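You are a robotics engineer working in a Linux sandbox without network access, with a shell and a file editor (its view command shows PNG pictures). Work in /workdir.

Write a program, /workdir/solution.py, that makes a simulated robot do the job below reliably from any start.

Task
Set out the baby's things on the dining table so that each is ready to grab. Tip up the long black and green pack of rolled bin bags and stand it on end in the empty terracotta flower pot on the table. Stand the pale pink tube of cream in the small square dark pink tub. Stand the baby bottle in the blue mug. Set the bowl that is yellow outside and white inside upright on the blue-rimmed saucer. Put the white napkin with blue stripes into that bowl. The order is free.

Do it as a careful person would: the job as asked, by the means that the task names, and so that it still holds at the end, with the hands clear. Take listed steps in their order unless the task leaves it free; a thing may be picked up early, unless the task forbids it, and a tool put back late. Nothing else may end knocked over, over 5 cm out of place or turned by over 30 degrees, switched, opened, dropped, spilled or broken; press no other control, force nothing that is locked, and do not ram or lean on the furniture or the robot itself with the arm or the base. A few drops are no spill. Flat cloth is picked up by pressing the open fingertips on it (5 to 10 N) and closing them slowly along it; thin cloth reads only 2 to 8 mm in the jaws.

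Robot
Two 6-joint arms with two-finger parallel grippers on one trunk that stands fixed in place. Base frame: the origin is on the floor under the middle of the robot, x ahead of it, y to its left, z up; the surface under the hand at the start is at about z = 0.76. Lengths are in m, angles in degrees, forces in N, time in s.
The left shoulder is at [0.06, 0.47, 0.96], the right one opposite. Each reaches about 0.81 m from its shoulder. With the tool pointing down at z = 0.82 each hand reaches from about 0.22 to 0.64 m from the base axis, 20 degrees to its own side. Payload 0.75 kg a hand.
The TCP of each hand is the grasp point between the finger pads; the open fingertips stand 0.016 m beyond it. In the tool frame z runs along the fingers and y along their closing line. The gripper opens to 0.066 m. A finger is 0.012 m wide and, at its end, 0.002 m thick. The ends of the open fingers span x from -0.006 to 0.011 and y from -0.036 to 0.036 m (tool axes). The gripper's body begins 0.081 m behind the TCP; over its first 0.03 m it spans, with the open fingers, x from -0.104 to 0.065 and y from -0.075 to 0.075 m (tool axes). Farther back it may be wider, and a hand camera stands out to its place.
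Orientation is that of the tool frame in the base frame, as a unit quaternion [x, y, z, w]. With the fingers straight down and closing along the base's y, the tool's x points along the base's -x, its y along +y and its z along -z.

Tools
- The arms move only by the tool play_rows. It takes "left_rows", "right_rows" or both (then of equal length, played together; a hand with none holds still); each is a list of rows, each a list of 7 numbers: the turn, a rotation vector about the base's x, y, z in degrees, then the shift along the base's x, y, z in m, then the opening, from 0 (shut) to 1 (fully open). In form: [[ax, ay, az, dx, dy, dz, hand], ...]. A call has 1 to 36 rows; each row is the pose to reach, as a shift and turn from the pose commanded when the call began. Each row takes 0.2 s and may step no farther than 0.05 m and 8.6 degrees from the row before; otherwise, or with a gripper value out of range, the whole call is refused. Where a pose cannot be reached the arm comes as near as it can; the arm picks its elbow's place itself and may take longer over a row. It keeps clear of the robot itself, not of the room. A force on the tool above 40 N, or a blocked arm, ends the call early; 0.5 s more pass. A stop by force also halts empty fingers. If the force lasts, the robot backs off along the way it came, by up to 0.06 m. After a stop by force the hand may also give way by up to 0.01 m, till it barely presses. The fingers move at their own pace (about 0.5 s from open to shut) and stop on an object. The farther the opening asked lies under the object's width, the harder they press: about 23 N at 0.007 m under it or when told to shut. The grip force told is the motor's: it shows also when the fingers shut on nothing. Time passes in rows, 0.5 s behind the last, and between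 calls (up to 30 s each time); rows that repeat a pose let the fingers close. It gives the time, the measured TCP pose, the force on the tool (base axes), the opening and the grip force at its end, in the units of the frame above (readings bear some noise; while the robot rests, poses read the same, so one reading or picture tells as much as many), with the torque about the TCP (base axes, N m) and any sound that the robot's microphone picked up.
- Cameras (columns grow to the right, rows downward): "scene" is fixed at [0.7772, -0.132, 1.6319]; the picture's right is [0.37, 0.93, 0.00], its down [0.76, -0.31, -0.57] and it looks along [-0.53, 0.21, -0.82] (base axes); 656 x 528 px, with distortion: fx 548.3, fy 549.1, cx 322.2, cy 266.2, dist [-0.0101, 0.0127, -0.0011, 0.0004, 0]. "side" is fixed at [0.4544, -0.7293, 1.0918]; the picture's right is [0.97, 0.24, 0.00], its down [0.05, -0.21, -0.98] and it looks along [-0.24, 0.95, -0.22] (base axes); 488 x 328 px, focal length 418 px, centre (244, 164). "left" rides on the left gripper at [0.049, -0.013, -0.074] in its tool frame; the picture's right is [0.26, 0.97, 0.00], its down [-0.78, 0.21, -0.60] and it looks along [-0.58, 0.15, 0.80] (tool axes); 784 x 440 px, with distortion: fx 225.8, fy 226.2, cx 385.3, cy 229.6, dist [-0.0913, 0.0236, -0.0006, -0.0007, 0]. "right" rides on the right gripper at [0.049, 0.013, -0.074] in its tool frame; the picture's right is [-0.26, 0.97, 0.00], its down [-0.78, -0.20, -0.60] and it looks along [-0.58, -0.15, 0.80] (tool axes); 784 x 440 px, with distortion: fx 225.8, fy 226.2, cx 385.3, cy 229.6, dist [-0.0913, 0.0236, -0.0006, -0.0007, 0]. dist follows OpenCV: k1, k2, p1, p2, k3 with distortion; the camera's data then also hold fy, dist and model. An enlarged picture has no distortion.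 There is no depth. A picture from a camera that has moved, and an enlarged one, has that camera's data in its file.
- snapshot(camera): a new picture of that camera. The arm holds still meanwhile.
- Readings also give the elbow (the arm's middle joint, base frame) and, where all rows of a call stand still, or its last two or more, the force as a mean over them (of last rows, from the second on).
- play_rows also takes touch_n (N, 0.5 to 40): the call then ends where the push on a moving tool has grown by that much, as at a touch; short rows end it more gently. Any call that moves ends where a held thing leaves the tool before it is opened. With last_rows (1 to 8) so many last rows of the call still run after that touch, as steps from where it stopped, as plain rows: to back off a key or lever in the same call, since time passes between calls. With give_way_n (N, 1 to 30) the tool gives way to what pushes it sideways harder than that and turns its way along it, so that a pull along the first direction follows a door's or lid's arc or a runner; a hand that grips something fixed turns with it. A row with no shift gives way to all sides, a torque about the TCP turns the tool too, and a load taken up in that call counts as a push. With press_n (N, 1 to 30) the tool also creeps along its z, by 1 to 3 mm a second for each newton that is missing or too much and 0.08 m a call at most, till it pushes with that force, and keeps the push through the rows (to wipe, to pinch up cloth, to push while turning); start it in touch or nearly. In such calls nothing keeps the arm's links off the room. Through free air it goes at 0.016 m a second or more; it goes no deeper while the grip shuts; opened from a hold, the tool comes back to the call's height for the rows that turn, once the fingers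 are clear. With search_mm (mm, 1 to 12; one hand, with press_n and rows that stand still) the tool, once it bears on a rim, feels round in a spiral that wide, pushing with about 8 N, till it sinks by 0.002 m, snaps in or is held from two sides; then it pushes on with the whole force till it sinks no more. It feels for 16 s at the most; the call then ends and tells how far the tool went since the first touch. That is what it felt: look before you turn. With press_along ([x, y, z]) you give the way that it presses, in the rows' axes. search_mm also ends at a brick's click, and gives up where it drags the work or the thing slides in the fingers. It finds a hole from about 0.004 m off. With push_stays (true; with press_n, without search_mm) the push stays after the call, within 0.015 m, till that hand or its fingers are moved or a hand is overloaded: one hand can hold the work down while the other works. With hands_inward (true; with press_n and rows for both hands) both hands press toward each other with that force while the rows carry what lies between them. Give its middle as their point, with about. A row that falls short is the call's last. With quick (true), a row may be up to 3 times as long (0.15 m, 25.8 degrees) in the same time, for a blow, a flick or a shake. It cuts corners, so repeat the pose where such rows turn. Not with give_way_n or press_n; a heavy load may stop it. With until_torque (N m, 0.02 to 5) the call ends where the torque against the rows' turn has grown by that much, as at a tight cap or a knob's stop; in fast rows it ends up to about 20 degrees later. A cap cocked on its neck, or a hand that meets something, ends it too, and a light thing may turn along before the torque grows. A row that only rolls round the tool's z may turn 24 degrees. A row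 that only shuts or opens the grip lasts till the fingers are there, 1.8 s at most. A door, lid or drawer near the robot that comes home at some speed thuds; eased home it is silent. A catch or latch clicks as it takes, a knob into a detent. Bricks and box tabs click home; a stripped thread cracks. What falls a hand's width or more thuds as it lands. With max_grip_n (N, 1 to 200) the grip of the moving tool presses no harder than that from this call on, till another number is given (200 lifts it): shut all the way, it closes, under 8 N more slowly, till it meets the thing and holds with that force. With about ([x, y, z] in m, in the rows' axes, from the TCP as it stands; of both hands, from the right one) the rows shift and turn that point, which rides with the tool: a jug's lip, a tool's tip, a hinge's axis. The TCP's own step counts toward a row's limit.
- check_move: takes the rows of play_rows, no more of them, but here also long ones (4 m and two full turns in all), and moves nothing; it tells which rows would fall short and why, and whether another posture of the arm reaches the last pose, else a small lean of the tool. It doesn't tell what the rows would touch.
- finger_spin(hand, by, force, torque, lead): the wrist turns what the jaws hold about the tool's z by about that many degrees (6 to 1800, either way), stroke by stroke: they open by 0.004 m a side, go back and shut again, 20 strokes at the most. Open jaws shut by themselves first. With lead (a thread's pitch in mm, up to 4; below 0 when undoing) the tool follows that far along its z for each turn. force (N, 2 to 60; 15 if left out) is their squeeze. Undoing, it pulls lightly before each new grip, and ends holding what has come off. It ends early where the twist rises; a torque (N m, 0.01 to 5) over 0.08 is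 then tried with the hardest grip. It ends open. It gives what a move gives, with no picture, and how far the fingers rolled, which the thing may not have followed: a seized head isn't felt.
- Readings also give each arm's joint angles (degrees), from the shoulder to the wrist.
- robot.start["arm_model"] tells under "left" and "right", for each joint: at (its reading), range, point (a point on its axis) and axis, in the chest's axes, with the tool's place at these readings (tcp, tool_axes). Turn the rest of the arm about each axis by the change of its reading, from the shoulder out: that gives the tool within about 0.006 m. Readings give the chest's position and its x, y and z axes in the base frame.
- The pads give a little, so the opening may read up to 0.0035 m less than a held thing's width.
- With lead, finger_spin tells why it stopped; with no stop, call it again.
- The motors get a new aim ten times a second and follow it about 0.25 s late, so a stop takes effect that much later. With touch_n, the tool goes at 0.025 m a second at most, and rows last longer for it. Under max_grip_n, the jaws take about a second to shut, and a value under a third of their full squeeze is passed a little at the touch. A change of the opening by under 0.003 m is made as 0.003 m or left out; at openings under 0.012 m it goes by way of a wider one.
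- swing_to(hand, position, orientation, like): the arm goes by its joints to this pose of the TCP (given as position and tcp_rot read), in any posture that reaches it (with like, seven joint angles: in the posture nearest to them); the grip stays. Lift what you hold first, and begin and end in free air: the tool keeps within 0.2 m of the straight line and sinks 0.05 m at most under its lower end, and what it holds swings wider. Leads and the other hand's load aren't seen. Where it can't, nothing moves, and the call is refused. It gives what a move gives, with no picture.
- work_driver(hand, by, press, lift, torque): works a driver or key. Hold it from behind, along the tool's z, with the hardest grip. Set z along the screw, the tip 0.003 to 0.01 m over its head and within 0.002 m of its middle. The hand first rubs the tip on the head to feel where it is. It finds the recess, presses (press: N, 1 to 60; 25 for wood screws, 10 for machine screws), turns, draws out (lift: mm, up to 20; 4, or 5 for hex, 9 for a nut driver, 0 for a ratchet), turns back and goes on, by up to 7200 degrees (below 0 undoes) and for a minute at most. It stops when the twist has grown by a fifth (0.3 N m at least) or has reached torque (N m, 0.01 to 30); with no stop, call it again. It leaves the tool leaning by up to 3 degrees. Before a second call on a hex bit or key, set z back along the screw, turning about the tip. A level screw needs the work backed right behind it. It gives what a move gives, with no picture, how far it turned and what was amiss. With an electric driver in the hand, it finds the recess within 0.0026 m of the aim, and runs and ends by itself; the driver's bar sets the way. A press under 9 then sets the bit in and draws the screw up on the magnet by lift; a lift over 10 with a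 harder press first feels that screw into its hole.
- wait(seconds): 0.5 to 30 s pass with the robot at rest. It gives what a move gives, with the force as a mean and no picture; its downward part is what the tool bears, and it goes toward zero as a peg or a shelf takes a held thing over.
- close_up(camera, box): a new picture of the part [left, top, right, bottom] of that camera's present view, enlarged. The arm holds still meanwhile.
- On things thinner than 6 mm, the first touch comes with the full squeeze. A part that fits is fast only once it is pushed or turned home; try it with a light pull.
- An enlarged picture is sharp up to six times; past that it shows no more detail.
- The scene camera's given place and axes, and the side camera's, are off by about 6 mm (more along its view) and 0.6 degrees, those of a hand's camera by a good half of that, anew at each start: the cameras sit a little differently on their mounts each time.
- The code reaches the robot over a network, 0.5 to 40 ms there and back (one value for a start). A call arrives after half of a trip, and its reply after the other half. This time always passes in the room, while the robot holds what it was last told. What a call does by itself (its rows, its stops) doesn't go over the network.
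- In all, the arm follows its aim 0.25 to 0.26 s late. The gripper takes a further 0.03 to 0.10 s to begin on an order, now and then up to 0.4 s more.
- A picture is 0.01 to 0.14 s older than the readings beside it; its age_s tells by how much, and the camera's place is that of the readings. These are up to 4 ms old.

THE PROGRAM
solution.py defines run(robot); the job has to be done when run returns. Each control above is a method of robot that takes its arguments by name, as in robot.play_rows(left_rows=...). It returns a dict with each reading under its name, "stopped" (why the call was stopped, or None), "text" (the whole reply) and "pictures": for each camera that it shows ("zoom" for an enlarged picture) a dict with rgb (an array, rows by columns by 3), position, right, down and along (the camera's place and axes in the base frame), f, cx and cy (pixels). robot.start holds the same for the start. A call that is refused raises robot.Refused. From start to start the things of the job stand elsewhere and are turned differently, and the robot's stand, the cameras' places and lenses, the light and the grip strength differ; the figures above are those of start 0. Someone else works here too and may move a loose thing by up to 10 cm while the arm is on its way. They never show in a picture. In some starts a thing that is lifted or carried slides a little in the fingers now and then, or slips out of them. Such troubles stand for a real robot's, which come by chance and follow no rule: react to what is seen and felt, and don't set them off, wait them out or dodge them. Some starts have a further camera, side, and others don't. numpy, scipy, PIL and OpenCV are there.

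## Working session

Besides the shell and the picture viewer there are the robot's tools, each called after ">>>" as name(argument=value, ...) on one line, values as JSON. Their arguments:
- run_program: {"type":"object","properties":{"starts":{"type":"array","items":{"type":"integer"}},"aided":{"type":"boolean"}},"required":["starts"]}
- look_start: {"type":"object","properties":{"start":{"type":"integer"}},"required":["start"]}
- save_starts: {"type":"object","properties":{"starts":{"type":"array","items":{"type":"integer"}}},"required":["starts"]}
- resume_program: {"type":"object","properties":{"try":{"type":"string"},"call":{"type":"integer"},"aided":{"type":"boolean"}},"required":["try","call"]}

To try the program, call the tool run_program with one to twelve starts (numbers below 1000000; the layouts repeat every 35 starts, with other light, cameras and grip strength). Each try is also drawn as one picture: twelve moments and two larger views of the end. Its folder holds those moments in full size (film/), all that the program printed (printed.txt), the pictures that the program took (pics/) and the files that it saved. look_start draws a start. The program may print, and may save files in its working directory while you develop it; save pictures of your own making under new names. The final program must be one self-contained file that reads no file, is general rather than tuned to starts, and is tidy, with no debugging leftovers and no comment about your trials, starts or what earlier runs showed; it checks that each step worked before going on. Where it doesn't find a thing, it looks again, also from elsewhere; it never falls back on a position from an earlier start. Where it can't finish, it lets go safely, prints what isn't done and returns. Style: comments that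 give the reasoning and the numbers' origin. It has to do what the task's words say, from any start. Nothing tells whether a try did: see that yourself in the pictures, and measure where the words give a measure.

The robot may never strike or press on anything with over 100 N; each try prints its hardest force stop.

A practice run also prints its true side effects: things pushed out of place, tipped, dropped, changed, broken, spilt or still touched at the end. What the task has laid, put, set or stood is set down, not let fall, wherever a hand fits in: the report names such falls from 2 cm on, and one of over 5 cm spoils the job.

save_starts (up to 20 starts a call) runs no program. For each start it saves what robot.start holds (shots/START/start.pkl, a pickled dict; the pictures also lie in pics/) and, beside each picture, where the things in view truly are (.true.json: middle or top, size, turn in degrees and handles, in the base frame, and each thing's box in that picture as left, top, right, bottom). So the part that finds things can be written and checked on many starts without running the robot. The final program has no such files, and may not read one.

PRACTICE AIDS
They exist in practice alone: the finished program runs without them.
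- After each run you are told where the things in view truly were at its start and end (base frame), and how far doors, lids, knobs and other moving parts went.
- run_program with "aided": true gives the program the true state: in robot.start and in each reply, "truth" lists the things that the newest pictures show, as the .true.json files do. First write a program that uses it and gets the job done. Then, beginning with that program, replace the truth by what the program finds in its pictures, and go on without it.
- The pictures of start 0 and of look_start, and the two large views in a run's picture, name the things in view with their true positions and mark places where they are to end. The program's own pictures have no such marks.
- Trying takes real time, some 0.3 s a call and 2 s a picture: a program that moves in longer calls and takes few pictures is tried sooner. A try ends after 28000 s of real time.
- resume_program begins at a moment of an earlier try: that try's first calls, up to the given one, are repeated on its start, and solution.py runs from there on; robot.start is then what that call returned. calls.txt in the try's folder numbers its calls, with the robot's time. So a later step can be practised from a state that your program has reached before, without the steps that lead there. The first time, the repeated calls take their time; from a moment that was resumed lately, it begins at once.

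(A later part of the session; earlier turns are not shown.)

```bash
cd /workdir && ls runs/036_start137/pics | sed -n 1,400p | grep png | awk -F_ '$1>=107 && $1<=131' | tr '\n' ' '; python3 - <<'EOF'
import cv2,numpy as np,glob
T=[]
for n in (109,113,117,127):
    im=cv2.imread('runs/036_start137/pics/%03d_side.png'%n); h,w=im.shape[:2]
    c=im[int(h*.25):int(h*.85),int(w*.15):int(w*.7)]; c=cv2.resize(c,(800,int(800*c.shape[0]/c.shape[1])),interpolation=cv2.INTER_CUBIC)
    c=(255*(c/255.)**.7).astype(np.uint8)
    cv2.putText(c,str(n),(4,24),0,.9,(0,255,255),2);T.append(c)
cv2.imwrite('view/z137.png',np.vstack([np.hstack(T[:2]),np.hstack(T[2:])]))
EOF
cat src/f_job.py
```

```text
108_scene.png 109_side.png 110_left.png 112_scene.png 113_side.png 114_left.png 116_scene.png 117_side.png 118_left.png 126_scene.png 127_side.png 128_left.png 129_scene.png 130_side.png 131_right.png 

# ------------------------------------------------------------------ the job

# An idle hand waits over the base plate, out of the other arm's way and of the cameras' view of the table.
REST = {side: Pose((0.17, 0.32 * sign, 1.06), turn("z", -40 * sign) @ DOWN) for side, sign in (("left", 1), ("right", -1))}
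# Places to look from for a thing that is not found; they are above anything on the table.
LOOKOUTS = [(side, Pose((x, y, 1.04), turn("z", yaw) @ DOWN)) for side, x, y, yaw in (
    ("left", 0.19, 0.16, -10), ("right", 0.20, -0.12, 10), ("left", 0.33, 0.34, -20), ("right", 0.36, -0.05, 30))]
# From here a hand's camera has the middle of the table behind the fingers.
BACKDROP = {"left": Pose((0.22, 0.22, 1.04), turn("z", 10) @ DOWN), "right": Pose((0.22, -0.07, 1.04), turn("z", 20) @ DOWN)}
# What the opening reads with the thing in the fingers; shut on nothing it reads under EMPTY.
GRIP_WIDTH = {"tube": (0.015, 0.05), "bottle": (0.04, 0.059), "pack": (0.035, 0.058), "bowl": (0.0012, 0.02)}
EMPTY = 0.0005
LIGHT_GRIP = 9          # N: holds the pack's weight several times over, but lets it swing
NAPKIN_HANGS = 0.33     # a fold or two open as it is lifted, and it hangs up to 0.25 m; the bowl's rim adds 0.07
TRIES = 5


def attempt(step, *arguments):
    """Run a step; returns whether it went through."""
    try:
        step(*arguments)
    except Trouble as trouble:
        print("Trouble:", trouble)
        return False
    return True


def held_by(world, arm):
    return [thing for thing in world.all() if thing.carrier is arm]


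def travel(world, arm, goal):
    """Take the hand, and what it holds, to a pose along a clear route."""
    load = held_by(world, arm)
    room = Room([thing for thing in world.all() if thing not in load])
    points = np.vstack([hand_skin(arm.width if load else max(arm.width, arm.opening * WIDEST))]
                       + [thing.place.apply(SKINS[thing.name]) for thing in load])
    arm.follow(plan_route(arm.name, arm.pose, goal, room, points)[1], 0.02 if load else 0.03)


def rest(world, arm):
    if arm.miss(REST[arm.name]) > 0.05:
        arm.opening = 1.0
        travel(world, arm, REST[arm.name])


def use(world, side):
    """The arm on that side, once the other one is out of its way."""
    rest(world, world.arms["right" if side == "left" else "left"])
    return world.arms[side]


def seat_camera(world, side):
    """Measure where the hand's camera sits; it can be 10 mm from where it is said to."""
    arm, pictures = use(world, side), [world.robot.start["pictures"][side]]
    for pose in [BACKDROP[side]] + [pose for each, pose in LOOKOUTS if each == side]:
        attempt(travel, world, arm, pose)
        pictures.append(world.robot.snapshot(camera=side)["pictures"][side])
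        mount, share = true_mount(pictures, arm.mount)
        if share > 0.85:
            break
    arm.mount = mount


def look_around(world, satisfied):
    for side, pose in LOOKOUTS:
        if not satisfied():
            arm = use(world, side)
            travel(world, arm, pose)
            world.look(arm)


def require(world, *names):
    """Look for whatever is missing, as it may be in the way; the named things cannot be done without."""
    look_around(world, lambda: not world.missing())
    for name in set(names) & set(world.missing()):
        raise Trouble("the %s is not found" % name)


def reach(world, thing, plan):
    """Bring the open hand round the thing, looking on the way. False if the plan no longer holds."""
    arm, planned, moves = use(world, plan.side), plan.grasp(thing), world.moves
    travel(world, arm, within_reach(planned.backed(STAND_OFF).shifted(LIFT * UP), arm.name))
    arm.opening = plan.width / WIDEST       # only now: at first the fingers may still be round what they let go
    for distance in (STAND_OFF, STAND_OFF / 2, 0):
        world.look(arm, thing.name)
        if world.moves > moves or apart(planned, plan.grasp(thing)) > 0.025:
            if not distance:
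                arm.go(arm.pose.backed(STAND_OFF / 2))
            return False
        if distance:
            arm.go(plan.grasp(thing).backed(distance))
    # Fingertips that come to the table stop the move, but may well be near enough by then.
    attempt(arm.go, plan.grasp(thing), 0.012, 5)
    if arm.miss(plan.grasp(thing)) > 0.008:
        raise Trouble("the hand did not get to the " + thing.name)
    return True


def grip(arm, name, force):
    arm.set_width(0, max_grip_n=force)
    low, high = GRIP_WIDTH[name]
    if not low < arm.width < high:
        raise Trouble("the fingers did not close on the " + name)


def check_hold(arm, name):
    if arm.width < EMPTY:
        raise Slip("the %s is not in the fingers" % name)


def release(world, arm, thing, width, carrier=None):
    arm.set_width(width)
    thing.hand_to(carrier)
    world.doubt.reset(thing, thing.leeway(6))
    arm.go(arm.pose.backed(STAND_OFF))
    world.look(arm, thing.name)


def draw_out(world, thing, plan, goal):
    """Slide a lying thing to where the fingers can get round it."""
    arm, step = world.arms[plan.side], plan.grasp(thing).step_to(goal)
    if reach(world, thing, plan):
        grip(arm, thing.name, min(JOBS[thing.name][2], 15))
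        start = arm.pose
        arm.go(plan.grasp(thing).stepped(step).shifted(0.001 * UP), 0.006, tries=2)
        step = start.step_to(arm.pose) * [0, 0, 1, 1, 1, 0]
        thing.place = start.stepped(step) * start.inv() * thing.pose
        release(world, arm, thing, plan.width)


def approach(world, name, tried):
    """Plan how to take the thing and bring the hand round it. Plans that were tried before are avoided."""
    drags = []
    for _ in range(7):
        thing, holder, room = world.things[name], world.things[JOBS[name][0]], Room(world.all(name))
        plan = plan_move(thing, holder, room, tried)
        if thing.lying and plan.cost > 25 and len(drags) < 3:
            drag, goal = plan_drag(thing, room, world.table, drags)
            if drag.cost + 10 < plan.cost and apart(drag.grasp(thing), goal) > 0.005:
                drags.append(drag)
                draw_out(world, thing, drag, goal)
                continue
        if plan.cost > TOO_TIGHT:
            raise Trouble("there is no room to take the " + name)
        tried.append(plan)
        if reach(world, thing, plan):
            return plan
        tried.pop()
    raise Trouble("the %s does not stay in place" % name)


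def lift(world, arm, thing):
    """Raise a held thing off the table, or right out of its holder if it is in that."""
    holder = world.things[JOBS[thing.name][0]]
    foot = min(thing.pose.apply(SKINS[thing.name]), key=lambda point: point[2]) - holder.pose.p
    rise = max(LIFT, (HEIGHT[holder.name] + 0.02 - foot[2]) * (np.hypot(*foot[:2]) < 0.05))
    arm.go(within_reach(arm.pose.shifted(rise * UP), arm.name), 0.01)


def set_down(world, thing, plan):
    """Carry the thing over its holder, line it up by eye, lower it and let go."""
    name, arm = thing.name, world.arms[plan.side]
    holder, hover = world.things[JOBS[name][0]], hover_height(name)

    def goal(seat, height=0.0):
        return (holder.pose * seat * (thing.place * plan.footing).inv()).shifted(height * UP)

    def above(seat):
        return (arm.pose.p - goal(seat).p)[2]

    def off(seat):
        """How far the foot is from over its seat, and half a millimetre more for each degree of wrong lean."""
        step = (thing.pose * plan.footing).step_to(holder.pose * seat)
        return np.linalg.norm(step[3:5]) + 0.03 * np.linalg.norm(step[:3])

    seat, entered = None, max(hover - 0.035, 0.01)
    for repeat in range(9):
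        # A thing with play in its holder need not be exact, and the pictures are less sure once its foot is hidden.
        leeway = max(0.008, PLAY[name][0] * (0.25 + 0.04 * repeat))
        check_hold(arm, name)
        world.look(arm, name, *[holder.name] * (seat is not None))
        if seat is None or off(seat) > 0.025:
            goals = goal(seats(name))
            cost = Room(world.all(name)).visit_cost(arm.name, goals, hand_skin(plan.width), hover)
            if cost.min() > TOO_TIGHT:
                raise Trouble("the %s cannot be set down as it is held" % name)
            seat = seats(name)[np.argmin(cost + 0.5 * abs(joints(goals, arm.name) - arm.q).max(1))]
            travel(world, arm, goal(seat, hover))
        elif off(seat) < leeway and above(seat) < entered + 0.008:
            break
        else:
            # In stages, so that a thing that did land on the rim is not pressed on it: over the rim, just inside.
            arm.go(goal(seat, entered if off(seat) < 0.6 * leeway else hover - 0.008), 0.008, tries=2)
    else:
        raise Trouble("the %s would not line up with the %s" % (name, holder.name))
    arm.go(goal(seat, 0.004), 0.008)
    arm.go(goal(seat, -0.003), 0.004, tries=2)
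    check_hold(arm, name)
    if above(seat) > 0.012:
        raise Trouble("the %s does not go down" % name)
    release(world, arm, thing, plan.width, holder)


def put_back(world, thing, plan, path):
    """Leave a held thing on the table, the way it was raised, at the nearest place that is clear."""
    arm, room = world.arms[plan.side], Room(world.all(thing.name))
    body = (path[-1] * thing.place).apply(SKINS[thing.name])
    path = path.shifted((TABLE - body[:, 2].min()) * UP)
    shifts = np.c_[tuple(grid(np.arange(-0.2, 0.21, 0.02), np.arange(-0.2, 0.21, 0.02), [0.0]))]
    body = (path[0] * (plan.footing * plan.taken).inv()).apply(SKINS[thing.name])
    cost = 20 * np.linalg.norm(shifts, axis=1) + room.visit_cost(arm.name, path[0].shifted(shifts), hand_skin(plan.width), LIFT)
    cost += unease(room.clearance(Pose(shifts), body[body[:, 2] > TABLE + 0.012])) + overhang(world.table, body.mean(0) + shifts)
    path = path.shifted(shifts[cost.argmin()])
    travel(world, arm, path[-1].shifted(LIFT * UP))
    arm.go(path[-1], 0.006, tries=2)
    arm.set_width(0, rows=1, max_grip_n=LIGHT_GRIP)
    arm.follow(path[::-1], 0.008)


def set_out(world, name, tried):
    """Take one of the solid things, tip it up if it lies, and stand it in its holder."""
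    require(world, name, JOBS[name][0])
    if world.seated(name):
        return
    plan = approach(world, name, tried)
    arm, thing, force = world.arms[plan.side], world.things[name], JOBS[name][2]
    path, tipped = plan.raising(thing), swings(thing)
    grip(arm, name, LIGHT_GRIP if tipped else force)
    thing.hand_to(arm)
    world.doubt.reset(thing, thing.leeway(3))
    for repeat in range(3):
        try:
            if tipped and not repeat:
                arm.follow(path, 0.01)
                arm.go(path[-1])
                thing.place = (plan.footing * plan.held).inv()
            else:
                lift(world, arm, thing)
            if tipped:
                arm.set_width(0, rows=1, max_grip_n=force)
            return set_down(world, thing, plan)
        except Trouble as trouble:
            if isinstance(trouble, Slip) or thing.carrier is not arm:
                raise
            print("Trying again:", trouble)
    put_back(world, thing, plan, path)
    raise Trouble("the %s was put back, to be taken another way" % name)


def hand_over(world, arm, place, height, across=None):
    """The easiest pose with the fingers straight down at a place, closing along `across` if that is given."""
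    poses = Pose(place * [1, 1, 0] + height * UP, turn("z", YAWS) @ DOWN)
    in_bowl = "bowl" in world.things and np.linalg.norm((place - world.things["bowl"].pose.p)[:2]) < 0.03
    cost = Room(world.all("bowl", "saucer") if in_bowl else world.all()).visit_cost(arm.name, poses, hand_skin(WIDEST), 0.1)
    cost += 0.5 * abs(joints(poses, arm.name) - arm.q).max(1)
    if across is not None:
        cost += 12 * np.linalg.norm(np.cross(poses.R[..., 1], across), axis=1)
    if cost.min() > TOO_TIGHT:
        raise Trouble("there is no room for the hand at the napkin")
    return poses[cost.argmin()]


def pinch_off_table(world, arm):
    """Gather the napkin in its middle, along its length: across its width the folds make it too stiff."""
    pose = None
    for _ in range(5):
        look_around(world, lambda: len(world.napkin()))
        cloth = world.napkin()
        if not len(cloth):
            raise Trouble("the napkin is not found")
        lengthwise = np.linalg.svd(cloth - cloth.mean(0), full_matrices=False)[2][0]
        last, pose = pose, hand_over(world, use(world, arm.name), cloth.mean(0), TABLE + 0.024, lengthwise)
        if last is not None and apart(last, pose) < 0.04:
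            break
        arm.opening = 1.0
        travel(world, arm, pose.shifted(0.1 * UP))
        world.look(arm)
    else:
        raise Trouble("the napkin does not stay in place")
    arm.go(pose.shifted(0.02 * UP))
    arm.go(pose)
    # A second stroke gathers it further and catches more layers, so that it opens less when lifted.
    for stroke in range(4):
        if stroke:
            arm.play(np.zeros((4, 6)), 1.0)
        arm.play(np.zeros((8, 6)), 1.0, press_n=8)
        arm.play(np.zeros((17, 6)), np.maximum(1 - np.arange(1, 18) / 14, 0), press_n=8, max_grip_n=200)
        if stroke and arm.width > EMPTY:
            break


def pinch_in_bowl(world, arm, toward):
    """Take hold of the folds that stand up in the bowl, with the fingertips just clear of its floor."""
    bowl = world.things["bowl"].pose.p
    arm.opening = 0.05 / WIDEST
    pose = hand_over(world, arm, bowl + 0.008 * toward, bowl[2] + 0.031, toward)
    travel(world, arm, pose.shifted(0.09 * UP))
    arm.go(pose, 0.008, tries=2)
    arm.set_width(0, rows=6, max_grip_n=200)


def inspect_bowl(world, arm):
    """Look into the bowl from above. Returns whether the napkin shows in it, and the way it hangs out, if it does."""
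    for _ in range(3):
        bowl = world.things["bowl"].pose.p
        pose = hand_over(world, arm, bowl, bowl[2] + 0.04).shifted(0.18 * UP)
        arm.opening = 1.0
        travel(world, arm, pose)
        world.look(arm, "bowl")
        if np.linalg.norm(world.things["bowl"].pose.p - bowl) < 0.02:
            break
    share, outside = world.napkin_at_bowl()
    # Stripes cover a fifth of the cloth. A corner over the rim shows as some 5 cm2; a flap down the outside, 12 or more.
    inside, hangs_out = share > 0.03, np.linalg.norm(outside, axis=1).sum() > 0.0008
    world.napkin_stowed = inside and not hangs_out
    return inside, unit(outside.sum(0)) if hangs_out else np.zeros(3)


def lower_napkin(world, arm, aside):
    """Lift the pinched napkin until it hangs free, and let it down into the bowl until the pinch is near its floor."""
    arm.go(within_reach(arm.pose.shifted((TABLE + NAPKIN_HANGS - arm.pose.p[2]) * UP), arm.name), 0.02)
    for _ in range(3):
        check_hold(arm, "napkin")
        bowl = world.things["bowl"].pose.p
        pose = hand_over(world, arm, bowl, bowl[2] + 0.04)
        travel(world, arm, pose.shifted((NAPKIN_HANGS - 0.04) * UP + aside))
        world.look(arm)
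        if np.linalg.norm(world.things["bowl"].pose.p - bowl) < 0.015:
            break
    check_hold(arm, "napkin")
    arm.go(pose.shifted(0.1 * UP + aside), 0.015)
    arm.go(pose.shifted(world.things["bowl"].pose.p - bowl))


def stow_napkin(world, tried):
    """Put the napkin into the bowl, or put it in anew if it hangs out."""
    require(world, "bowl")
    arm = use(world, "left" if np.vstack([world.things["bowl"].pose.p, world.napkin()])[:, 1].mean() > 0 else "right")
    inside, hangs_out = inspect_bowl(world, arm) if tried else (False, np.zeros(3))
    if world.napkin_stowed:
        return
    tried.append(inside and not (tried[-1] and len(world.napkin())))       # where one way failed, the other is next
    if tried[-1]:
        pinch_in_bowl(world, arm, hangs_out)
    else:
        pinch_off_table(world, arm)
    check_hold(arm, "napkin")
    taken = arm.pose
    # A part that hung out before is likely to hang to that side again, so the hand keeps to the other.
    if not attempt(lower_napkin, world, arm, -0.02 * hangs_out) and arm.width > EMPTY:
        travel(world, arm, taken.shifted(0.02 * UP))
    arm.set_width(0.04)
    arm.go(within_reach(arm.pose.shifted(0.1 * UP), arm.name))
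    inspect_bowl(world, arm)


def get_clear(world, arm):
    """Open the hand and draw it back or up, whichever is freer. What it held has to be found again."""
    arm.set_width(min(max(arm.width + 0.025, arm.opening * WIDEST), WIDEST))
    room, points = Room(world.all()), hand_skin(arm.width)
    ways = [straight(arm.pose, within_reach(arm.pose.backed(back).shifted((STAND_OFF - back) * UP), arm.name))
            for back in (STAND_OFF, STAND_OFF / 2, 0)]
    for thing in held_by(world, arm):
        world.lose(thing.name)
    arm.follow(min(ways, key=lambda way: np.minimum(room.cost(arm.name, way, points), 200).sum()), 0.01)
    arm.go(within_reach(arm.pose.shifted(STAND_OFF * UP), arm.name), 0.02)


def stand_back(world, in_trouble):
    """Take both hands to rest and look at everything."""
    for arm in world.arms.values():
        if held_by(world, arm) or in_trouble and arm.pose.p[2] < TABLE + 0.22:
            get_clear(world, arm)
    for arm in world.arms.values():
        rest(world, arm)
    for arm in world.arms.values():
        world.look(arm, *JOBS)
    world.lose_doubtful()


def run(robot):
    world = World(robot)
    for side in world.arms:
        attempt(seat_camera, world, side)
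    for arm in world.arms.values():
        attempt(rest, world, arm)
    world.survey()
    tried, tries = {name: [] for name in [*JOBS, "napkin"]}, dict.fromkeys([*JOBS, "napkin"], 0)

    def pending():
        return [name for name in world.undone() if tries[name] < TRIES]

    while pending():
        # What has failed waits for the rest, which may make room for it; the napkin needs the bowl in place.
        name = min(pending(), key=lambda each: TRIES if each == "napkin" else tries[each])
        tries[name] += 1
        if name == "napkin":
            went_through = attempt(stow_napkin, world, tried[name])
        else:
            world.napkin_stowed &= name != "bowl"
            went_through = attempt(set_out, world, name, tried[name])
        if not went_through or not pending():
            for in_trouble in (not went_through, True, True):
                if attempt(stand_back, world, in_trouble):
                    break
    print("Not done: " + ", ".join(world.undone()) if world.undone() else "All five things are set out.")
```

View /workdir/view/z137.png

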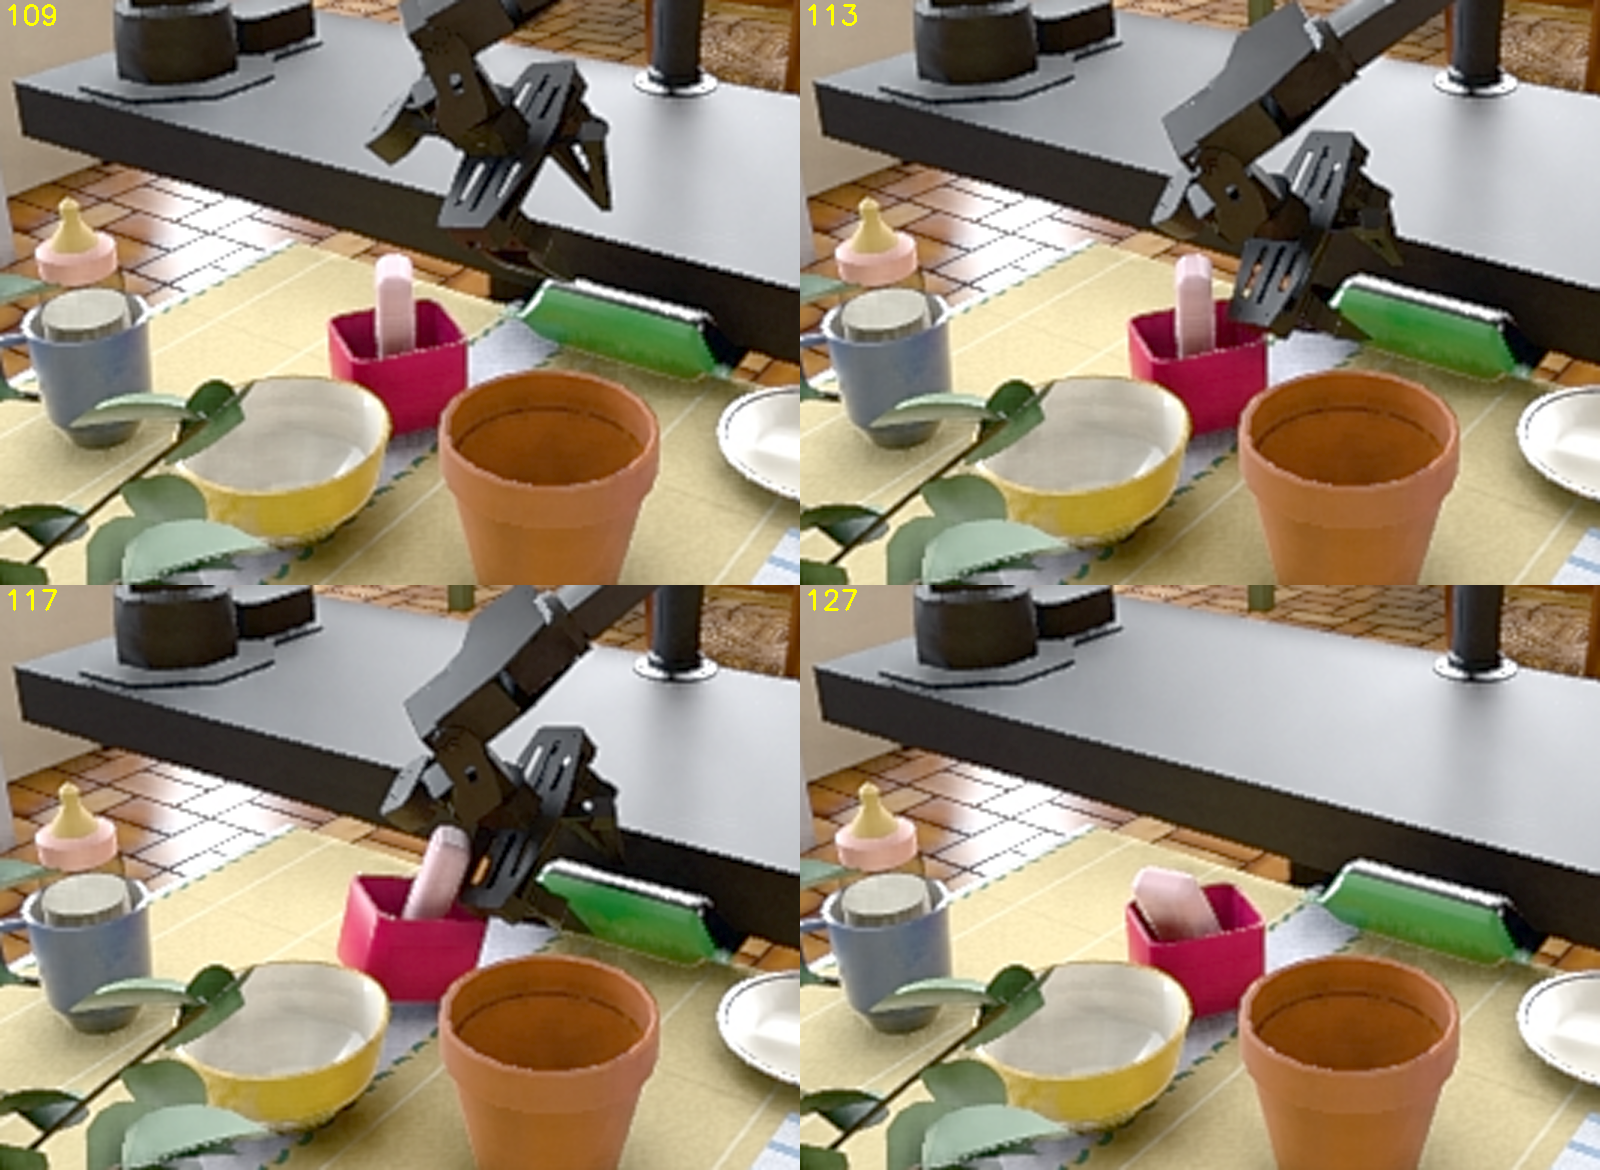

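```bash
cd /workdir && cp solution.py final_v6.py && cat src/a_shapes.py src/c_arm.py
```

```text
"""Set out the baby's things: pack into the pot, tube into the tub, bottle into the mug, bowl onto
the saucer, napkin into the bowl.

Each thing is known by its shape and colours. Its pose is found by laying its outline on the edges in the
pictures; the same fit corrects the cameras and the hands, which lie some way from where they are read.
Grips and routes are chosen by their clearance. The hand looks again before it closes and before it lets
go, and a step that fails is taken up anew from what the pictures then show.
"""
import copy

import cv2
import numpy as np
from scipy.spatial import ConvexHull
from scipy.spatial.transform import Rotation

TABLE = 0.76                    # height of the table top (task sheet)
UP = np.array([0.0, 0.0, 1.0])


# ---------------------------------------------------------------- geometry

def rotation(vector):
    return Rotation.from_rotvec(vector.reshape(-1, 3)).as_matrix().reshape(vector.shape + (3,))


def turn(axis, degrees):
    return rotation(np.radians(degrees)[..., None] * np.eye(3)["xyz".index(axis)])


def unit(v):
    return v / max(np.linalg.norm(v), 1e-9)


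def grid(*ranges):
    return [values.ravel() for values in np.meshgrid(*ranges)]


class Pose:
    """A rigid frame, or an array of them; a * b is the frame b, given in a, seen from outside."""

    def __init__(self, p=(0, 0, 0), R=np.eye(3)):
        p, R = np.array(p, float), np.array(R, float)
        self.p, self.R = p + 0 * R[..., 0], R + 0 * p[..., None]        # one for each of the other

    def __getitem__(self, index):
        return Pose(self.p[index], self.R[index])

    def __mul__(self, other):
        return Pose((self.R @ other.p[..., None])[..., 0] + self.p, self.R @ other.R)

    def inv(self):
        return Pose(R=self.R.swapaxes(-1, -2)) * Pose(-self.p)

    def apply(self, points):
        return points @ self.R.swapaxes(-1, -2) + (self.p if self.p.ndim == 1 else self.p[..., None, :])

    def local(self, points):
        return (points - self.p) @ self.R

    def shifted(self, by):
        return Pose(self.p + by, self.R)

    def backed(self, by):
        """Moved back along its own z."""
        return self.shifted(-np.asarray(by)[..., None] * self.R[..., 2])

    def step_to(self, other):
        """Turn (rotation vector, rad) and shift that lead to the other pose, in base axes."""
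        return np.concatenate([Rotation.from_matrix(other.R @ self.R.swapaxes(-1, -2)).as_rotvec(), other.p - self.p], -1)

    def stepped(self, step):
        return Pose(self.p + step[..., 3:], rotation(step[..., :3]) @ self.R)


def stack(poses):
    return Pose([pose.p for pose in poses], [pose.R for pose in poses])


# ------------------------------------------------------------------ shapes

def rings(*profile, half=(0, 0), n=40):
    """Points of a round body from (radius, height) pairs in mm; half pulls it out to a rounded box."""
    a = (np.arange(n) + 0.5) * 2 * np.pi / n
    c, s = np.cos(a), np.sin(a)
    return np.vstack([np.c_[r * c + half[0] * np.sign(c), r * s + half[1] * np.sign(s), np.full(n, z)]
                      for r, z in profile]) / 1000


def box(x, y, z):
    """Corners of a box from three ranges in mm."""
    return np.array([[a, b, c] for a in x for b in y for c in z]) / 1000


def skin(points, spacing):
    """Points all over the surface of a convex set, about `spacing` apart."""
    shares = np.random.default_rng(0).dirichlet([0.3] * 3, 200)
    dense = (shares @ points[ConvexHull(points).simplices]).reshape(-1, 3)
    return np.vstack([points, dense[np.unique(np.round(dense / spacing), axis=0, return_index=True)[1]]])


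class Part:
    """A convex piece of a thing. Its outline in a picture is an edge with `colour` inside,
    or, for colour "line", a thin blue line."""

    def __init__(self, points, colour=None):
        self.points, self.colour = points, colour
        self.middle = points.mean(0)
        self.radius = np.linalg.norm(points - self.middle, axis=1).max()
        solid = np.ptp(points[:, 2]) > 0
        self.planes = np.unique(ConvexHull(points).equations.round(5), axis=0) if solid else None

    def distance(self, points):
        """Distance from the piece, a little too small near its corners; below 0 inside."""
        return (points @ self.planes[:, :3].T + self.planes[:, 3]).max(-1)

    def blocks(self, points, eye, grown):
        """Which of the sight lines from the points to the eye pass through the piece."""
        a = points @ self.planes[:, :3].T + self.planes[:, 3] - grown
        b = eye @ self.planes[:, :3].T + self.planes[:, 3] - grown
        t = a / np.where(a == b, 1e-12, a - b)
        enter, leave = np.where(a > 0, t, 0).max(1), np.where(b > 0, t, 1).min(1)
        return (enter < leave) & ~((a > 0) & (b > 0)).any(1)


# The pack's body: a roll that is pinched flat toward the two sealed ends.
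ROLL = np.vstack([rings((24.5, 29), (24.5, 161)) * [1.03, 1, 1], rings((24.5, 14), (24.5, 176)) * [0.1, 1, 1]])

# Sizes in mm, measured in enlarged pictures. The origin is the middle of the foot, z the axis.
SHAPES = {
    "tub": [Part(rings((5, 0), (7.5, 65), half=(29.5, 34.5), n=16), "crimson")],
    "pot": [Part(rings((59.5, 85), (59.5, 108)), "clay"), Part(rings((39.3, 0), (56, 85)), "clay")],
    "mug": [Part(rings((36, 90)), "china"), Part(rings((37.6, 90)), "line"),
            Part(rings((23.5, 0), (35.5, 26), (38.3, 90)))],
    "bowl": [Part(rings((61.3, 65.5)), "white"), Part(rings((30, 0), (47, 22), (58, 40), (65, 65)))],
    "saucer": [Part(rings((35, 0), (68, 16), (68, 18)), "white"), Part(rings((63, 18)), "line")],
    "tube": [Part(rings((1, 0), (4, 2), (6.6, 7), (6.6, 103), (4, 108), (1, 110), half=(15.5, 5.5), n=16), "pink")],
    "bottle": [Part(rings((23, 0), (26.5, 5), (26.5, 86)), "white"),
               Part(rings((24, 116), (24, 130), (22, 132)), "salmon"),
               Part(rings((15.5, 132), (5, 164), n=12))],
    "pack": [Part(ROLL, "wrapper"), Part(box((-1, 1), (-25, 25), (0, 190)), "wrapper"),
             Part(np.vstack([ROLL[ROLL[:, 1] > 0.010], box((0,), (11, 25), (0, 190))]), "green")],
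    "tissue box": [Part(box((-110, 110), (-62, 62), (0, 68)), "blue"), Part(box((-95, 95), (-35, 35), (68, 85)))],
}
HEIGHT = {name: max(part.points[:, 2].max() for part in parts) for name, parts in SHAPES.items()}
SYMMETRY = {"tub": 180, "tube": 180, "tissue box": 180, "pack": 360}     # turn that looks the same; the others are round
LYING = {"pack": (turn("y", -90), 0.026), "tube": (turn("x", 90), 0.0125), "bottle": (turn("y", -90), 0.027)}


def resting(name, lying, x, y, yaw):
    """Pose of a thing that stands or lies on the table with its middle over x, y."""
    if not lying:
        return Pose((x, y, TABLE), turn("z", yaw))
    R, height = LYING[name]
    return Pose((x, y, TABLE + height), turn("z", yaw) @ R) * Pose((0, 0, -HEIGHT[name] / 2))


# Cuts through a finger in mm: z, range of x, range of y from the gripping face.
FINGER = [(16, (-4, 7), (0, 2)), (-32, (-21, 20), (2, 24)), (-46, (-26, 29), (4, 27)), (-78, (-21, 21), (5, 28))]
FINGER_END = [(16, (-1.3, 8.5), (0.1, 2.7)), (-20, (-15.5, 15.3), (4.3, 20)), (-46, (-27, 29), (2, 28))]


def fingers(width, cuts=FINGER):
    """Both fingers in the tool frame, as convex pieces from the tip back. They taper both ways."""
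    cuts = [box(x, y, (z,)) for z, x, y in cuts]
    return [(np.vstack(pair) + [0, width / 2, 0]) * [1, side, 1] for pair in zip(cuts, cuts[1:]) for side in (-1, 1)]


WIDEST = 0.066      # full opening of the gripper
SHAPES["fingers"] = [Part(points, "black" if i < 2 else None) for i, points in enumerate(fingers(WIDEST, FINGER_END))]

# The rest of the hand in the tool frame: rail, motor, the two camera housings, wrist.
HAND_BODY = [box((-22, 22), (-76, 76), (-101, -75)), box((-38, 30), (-22, 22), (-137, -88)),
             box((-113, -38), (-22, 22), (-141, -100)), box((20, 64), (-27, 27), (-92, -71)),
             box((-38, 38), (-38, 38), (-235, -135))]

FOREARM = box((-38, 38), (-38, 38), (0, 290))
UPPER_ARM = box((-35, 85), (-50, 50), (0, 330))
PLATE_EDGE = (0.181, 0.835)     # x and z of the front edge of the black plate that the arms stand on


# --------------------------------------------------------------------- arms

# The arm as robot.start["arm_model"] describes it: waist, shoulder, elbow and a three-axis wrist.
SHOULDER = {"left": np.array([0.06, 0.47, 0.96]), "right": np.array([0.06, -0.47, 0.96])}
TO_ELBOW, TO_WRIST, TO_TCP = np.array([0.06, 0, 0.3]), 0.3, 0.2
# Joint friction reads as a force along the arm that grows as the elbow straightens: some 24 N at
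# an elbow angle of 75 degrees, 32 N at 55, and the 40 N that stop a call at about 42.
STRAINED = np.radians(50)
STRETCH, EASY_STRETCH = 0.585, 0.555        # wrist from shoulder, at elbow angles of 42 and 59 degrees
# Joint ranges in degrees, less a margin; the wrist also stays bent, away from its singular posture.
LIMITS = np.radians([(-100, 100), (-60, 64), (25, 165), (-150, 150), (14, 118), (-165, 165)]).T
# A joint starts to move only once its command leads it by this much (measured, in degrees).
FRICTION = np.radians([0.2, 0.9, 0.6, 0.1, 0.35, 0.2]) * 0.8
DOWN = np.diag([-1.0, 1.0, -1.0])       # fingers straight down, closing along y


class Trouble(Exception):
    """A step did not work out; it is taken up again from a new look."""


class Slip(Trouble):
    """What the hand held is gone."""


class Strain(Trouble):
    """A stop by force with the arm so far stretched that the joints' friction alone can cause it."""


def links(q, side):
    """Frames of the upper arm, the forearm and the tool for joint angles (..., 6)."""
    a = np.moveaxis(np.degrees(q), -1, 0)
    upper = Pose(SHOULDER[side], turn("z", a[0]) @ turn("y", a[1]))
    fore = upper * Pose(TO_ELBOW, turn("y", a[2])) * Pose(R=turn("z", a[3]))
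    return upper, fore, fore * Pose(TO_WRIST * UP, turn("y", a[4]) @ turn("z", a[5])) * Pose(TO_TCP * UP)


def joints(pose, side):
    """Joint angles for a tool pose, elbow up. Beyond its reach the arm comes out straight."""
    x, y, z = np.moveaxis(pose.backed(TO_TCP).p - SHOULDER[side], -1, 0)
    upper, crook = np.linalg.norm(TO_ELBOW), np.arctan2(TO_ELBOW[0], TO_ELBOW[2])
    bend = np.arccos(np.clip((x * x + y * y + z * z - upper ** 2 - TO_WRIST ** 2) / (2 * upper * TO_WRIST), -1, 1))
    waist, elbow = np.arctan2(y, x), bend + crook
    shoulder = np.arctan2(np.hypot(x, y), z) - np.arctan2(TO_WRIST * np.sin(bend), upper + TO_WRIST * np.cos(bend)) - crook
    M = turn("y", -np.degrees(shoulder + elbow)) @ turn("z", -np.degrees(waist)) @ pose.R
    return np.stack([waist, shoulder, elbow, np.arctan2(M[..., 1, 2], M[..., 0, 2]),
                     np.arccos(np.clip(M[..., 2, 2], -1, 1)), np.arctan2(M[..., 2, 1], -M[..., 2, 0])], -1)


def joint_margin(q):
    return np.minimum(q - LIMITS[0], LIMITS[1] - q).min(-1)


def straight(start, end, count=8):
    return start.stepped(np.linspace(0, 1, count)[:, None] * start.step_to(end))


def apart(a, b):
    """Distance between two poses; a turn counts as it shows 0.1 m from the origin."""
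    step = a.step_to(b)
    return np.hypot(0.1 * np.linalg.norm(step[:3]), np.linalg.norm(step[3:]))


class Arm(Body):
    """One arm. The hand truly lies up to 6 degrees from where it is read; that is carried as an
    offset on each joint, which the pictures of the hand's camera keep correcting."""

    def __init__(self, robot, side):
        super().__init__(None, side)
        self.robot, self.offset, self.lead = robot, np.zeros(6), np.zeros(6)
        self.opening, self.travelled = 1.0, np.zeros(6)
        self.read(robot.start)
        self.mount = self.pose.inv() * camera_pose(robot.start["pictures"][side])

    def read(self, reply):
        turned = Rotation.from_quat(reply[self.name + "_tcp_rot"]).as_matrix()
        self.q = joints(Pose(reply[self.name + "_position"], turned), self.name)
        self.width = reply[self.name + "_gripper_width"]
        self.correct(0)

    def correct(self, step):
        self.offset = self.offset + step
        self.place = links(self.q + self.offset, self.name)[2]

    def basis(self):
        return self.pose.step_to(links(self.q + self.offset + 1e-5 * np.eye(6), self.name)[2]).T / 1e-5

    def pieces(self):
        """The arm as convex point sets in the base frame."""
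        upper, fore, tool = links(self.q + self.offset, self.name)
        return [upper.apply(UPPER_ARM), fore.apply(FOREARM)] + [tool.apply(p) for p in fingers(self.width) + HAND_BODY]

    def play(self, steps, openings, **options):
        rows = np.c_[np.degrees(steps[:, :3]), steps[:, 3:], np.ones(len(steps)) * openings]
        try:
            reply = self.robot.play_rows(**{self.name + "_rows": rows.tolist()}, **options)
        except self.robot.Refused as refusal:
            raise Trouble(refusal) from None
        before = self.q
        self.read(reply)
        self.travelled += abs(self.q - before)
        self.opening = rows[-1, 6]
        if reply["stopped"] or any("out of reach" in key for key in reply):
            self.lead = np.zeros(6)
            reason = reply["stopped"] or "the %s arm fell short" % self.name
            strained = "force" in reason and self.q[2] < STRAINED + np.radians(5)
            raise (Slip if "left the tool" in reason else Strain if strained else Trouble)(reason)
        return reply

    def follow(self, path, pace):
        """Move along an array of true tool poses. A stretched arm that is stopped goes on from where it is."""
        for _ in range(3):
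            try:
                return self.drive(path, pace)
            except Strain:
                nearest = np.argmin([self.miss(pose) for pose in path[:-1]])
                path = stack([self.pose, *path[nearest + 1:]])
        self.drive(path, pace)

    def drive(self, path, pace):
        """Play the rows for a path, about `pace` metres and at most 5 degrees each."""
        way = joints(path, self.name) - self.offset
        way[0] = self.q
        steps = path[:-1].step_to(path[1:])
        turns = np.maximum(np.linalg.norm(steps[:, :3], axis=1), abs(np.diff(way, axis=0)).max(1))
        run = np.r_[0, np.cumsum(np.maximum(np.linalg.norm(steps[:, 3:], axis=1) / pace, turns / np.radians(5)) + 1e-6)]
        # One more row at each end for a soft start and stop.
        count = int(np.ceil(run[-1])) + 2
        advance = np.cumsum(np.minimum(np.minimum(np.arange(count), np.arange(count)[::-1]) + 0.5, 1.5))
        wanted = np.stack([np.interp(advance / advance[-1] * run[-1], run, angles) for angles in way.T], 1)
        # The arm's sag changes along a long way, so the last rows of one are a call of their own that makes up for it.
        cut = count - 6 if count > 16 else count
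        reached = self.q
        for part in np.array_split(wanted[:cut], -(-cut // 36)) + [wanted[cut:]] * (cut < count):
            start, last, commands = links(self.q + self.lead, self.name)[2], self.q, []
            fading = np.maximum(1 - np.arange(1, len(part) + 1) / 4, 0)[:, None] * (self.q - reached)
            reached = part[-1]
            for q in part + fading:
                # Each joint's command leads it in the way it is to go, so that friction leaves no lag.
                self.lead = self.lead + np.clip(np.clip(self.lead + 5 * (q - last), -FRICTION, FRICTION) - self.lead,
                                                -FRICTION, FRICTION)
                commands.append(q + self.lead)
                last = q
            self.play(start.step_to(links(np.array(commands), self.name)[2]), self.opening)

    def miss(self, pose):
        return apart(self.pose, pose)

    def go(self, pose, pace=0.012, tries=1):
        """Straight move. The joints stick and slip by some millimetres, so with more tries it is
        repeated until it happens to end well: within 2 mm, and 1.5 mm more for each repeat."""
        for repeat in range(tries):
            self.follow(straight(self.pose, pose), pace)
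            if self.miss(pose) < 0.002 + 0.0015 * repeat:
                break

    def set_width(self, width, rows=3, **options):
        openings = np.linspace(self.opening, width / WIDEST, rows + 1)[1:]
        return self.play(np.zeros((rows + 2, 6)), np.r_[openings, openings[-1], openings[-1]], **options)
```

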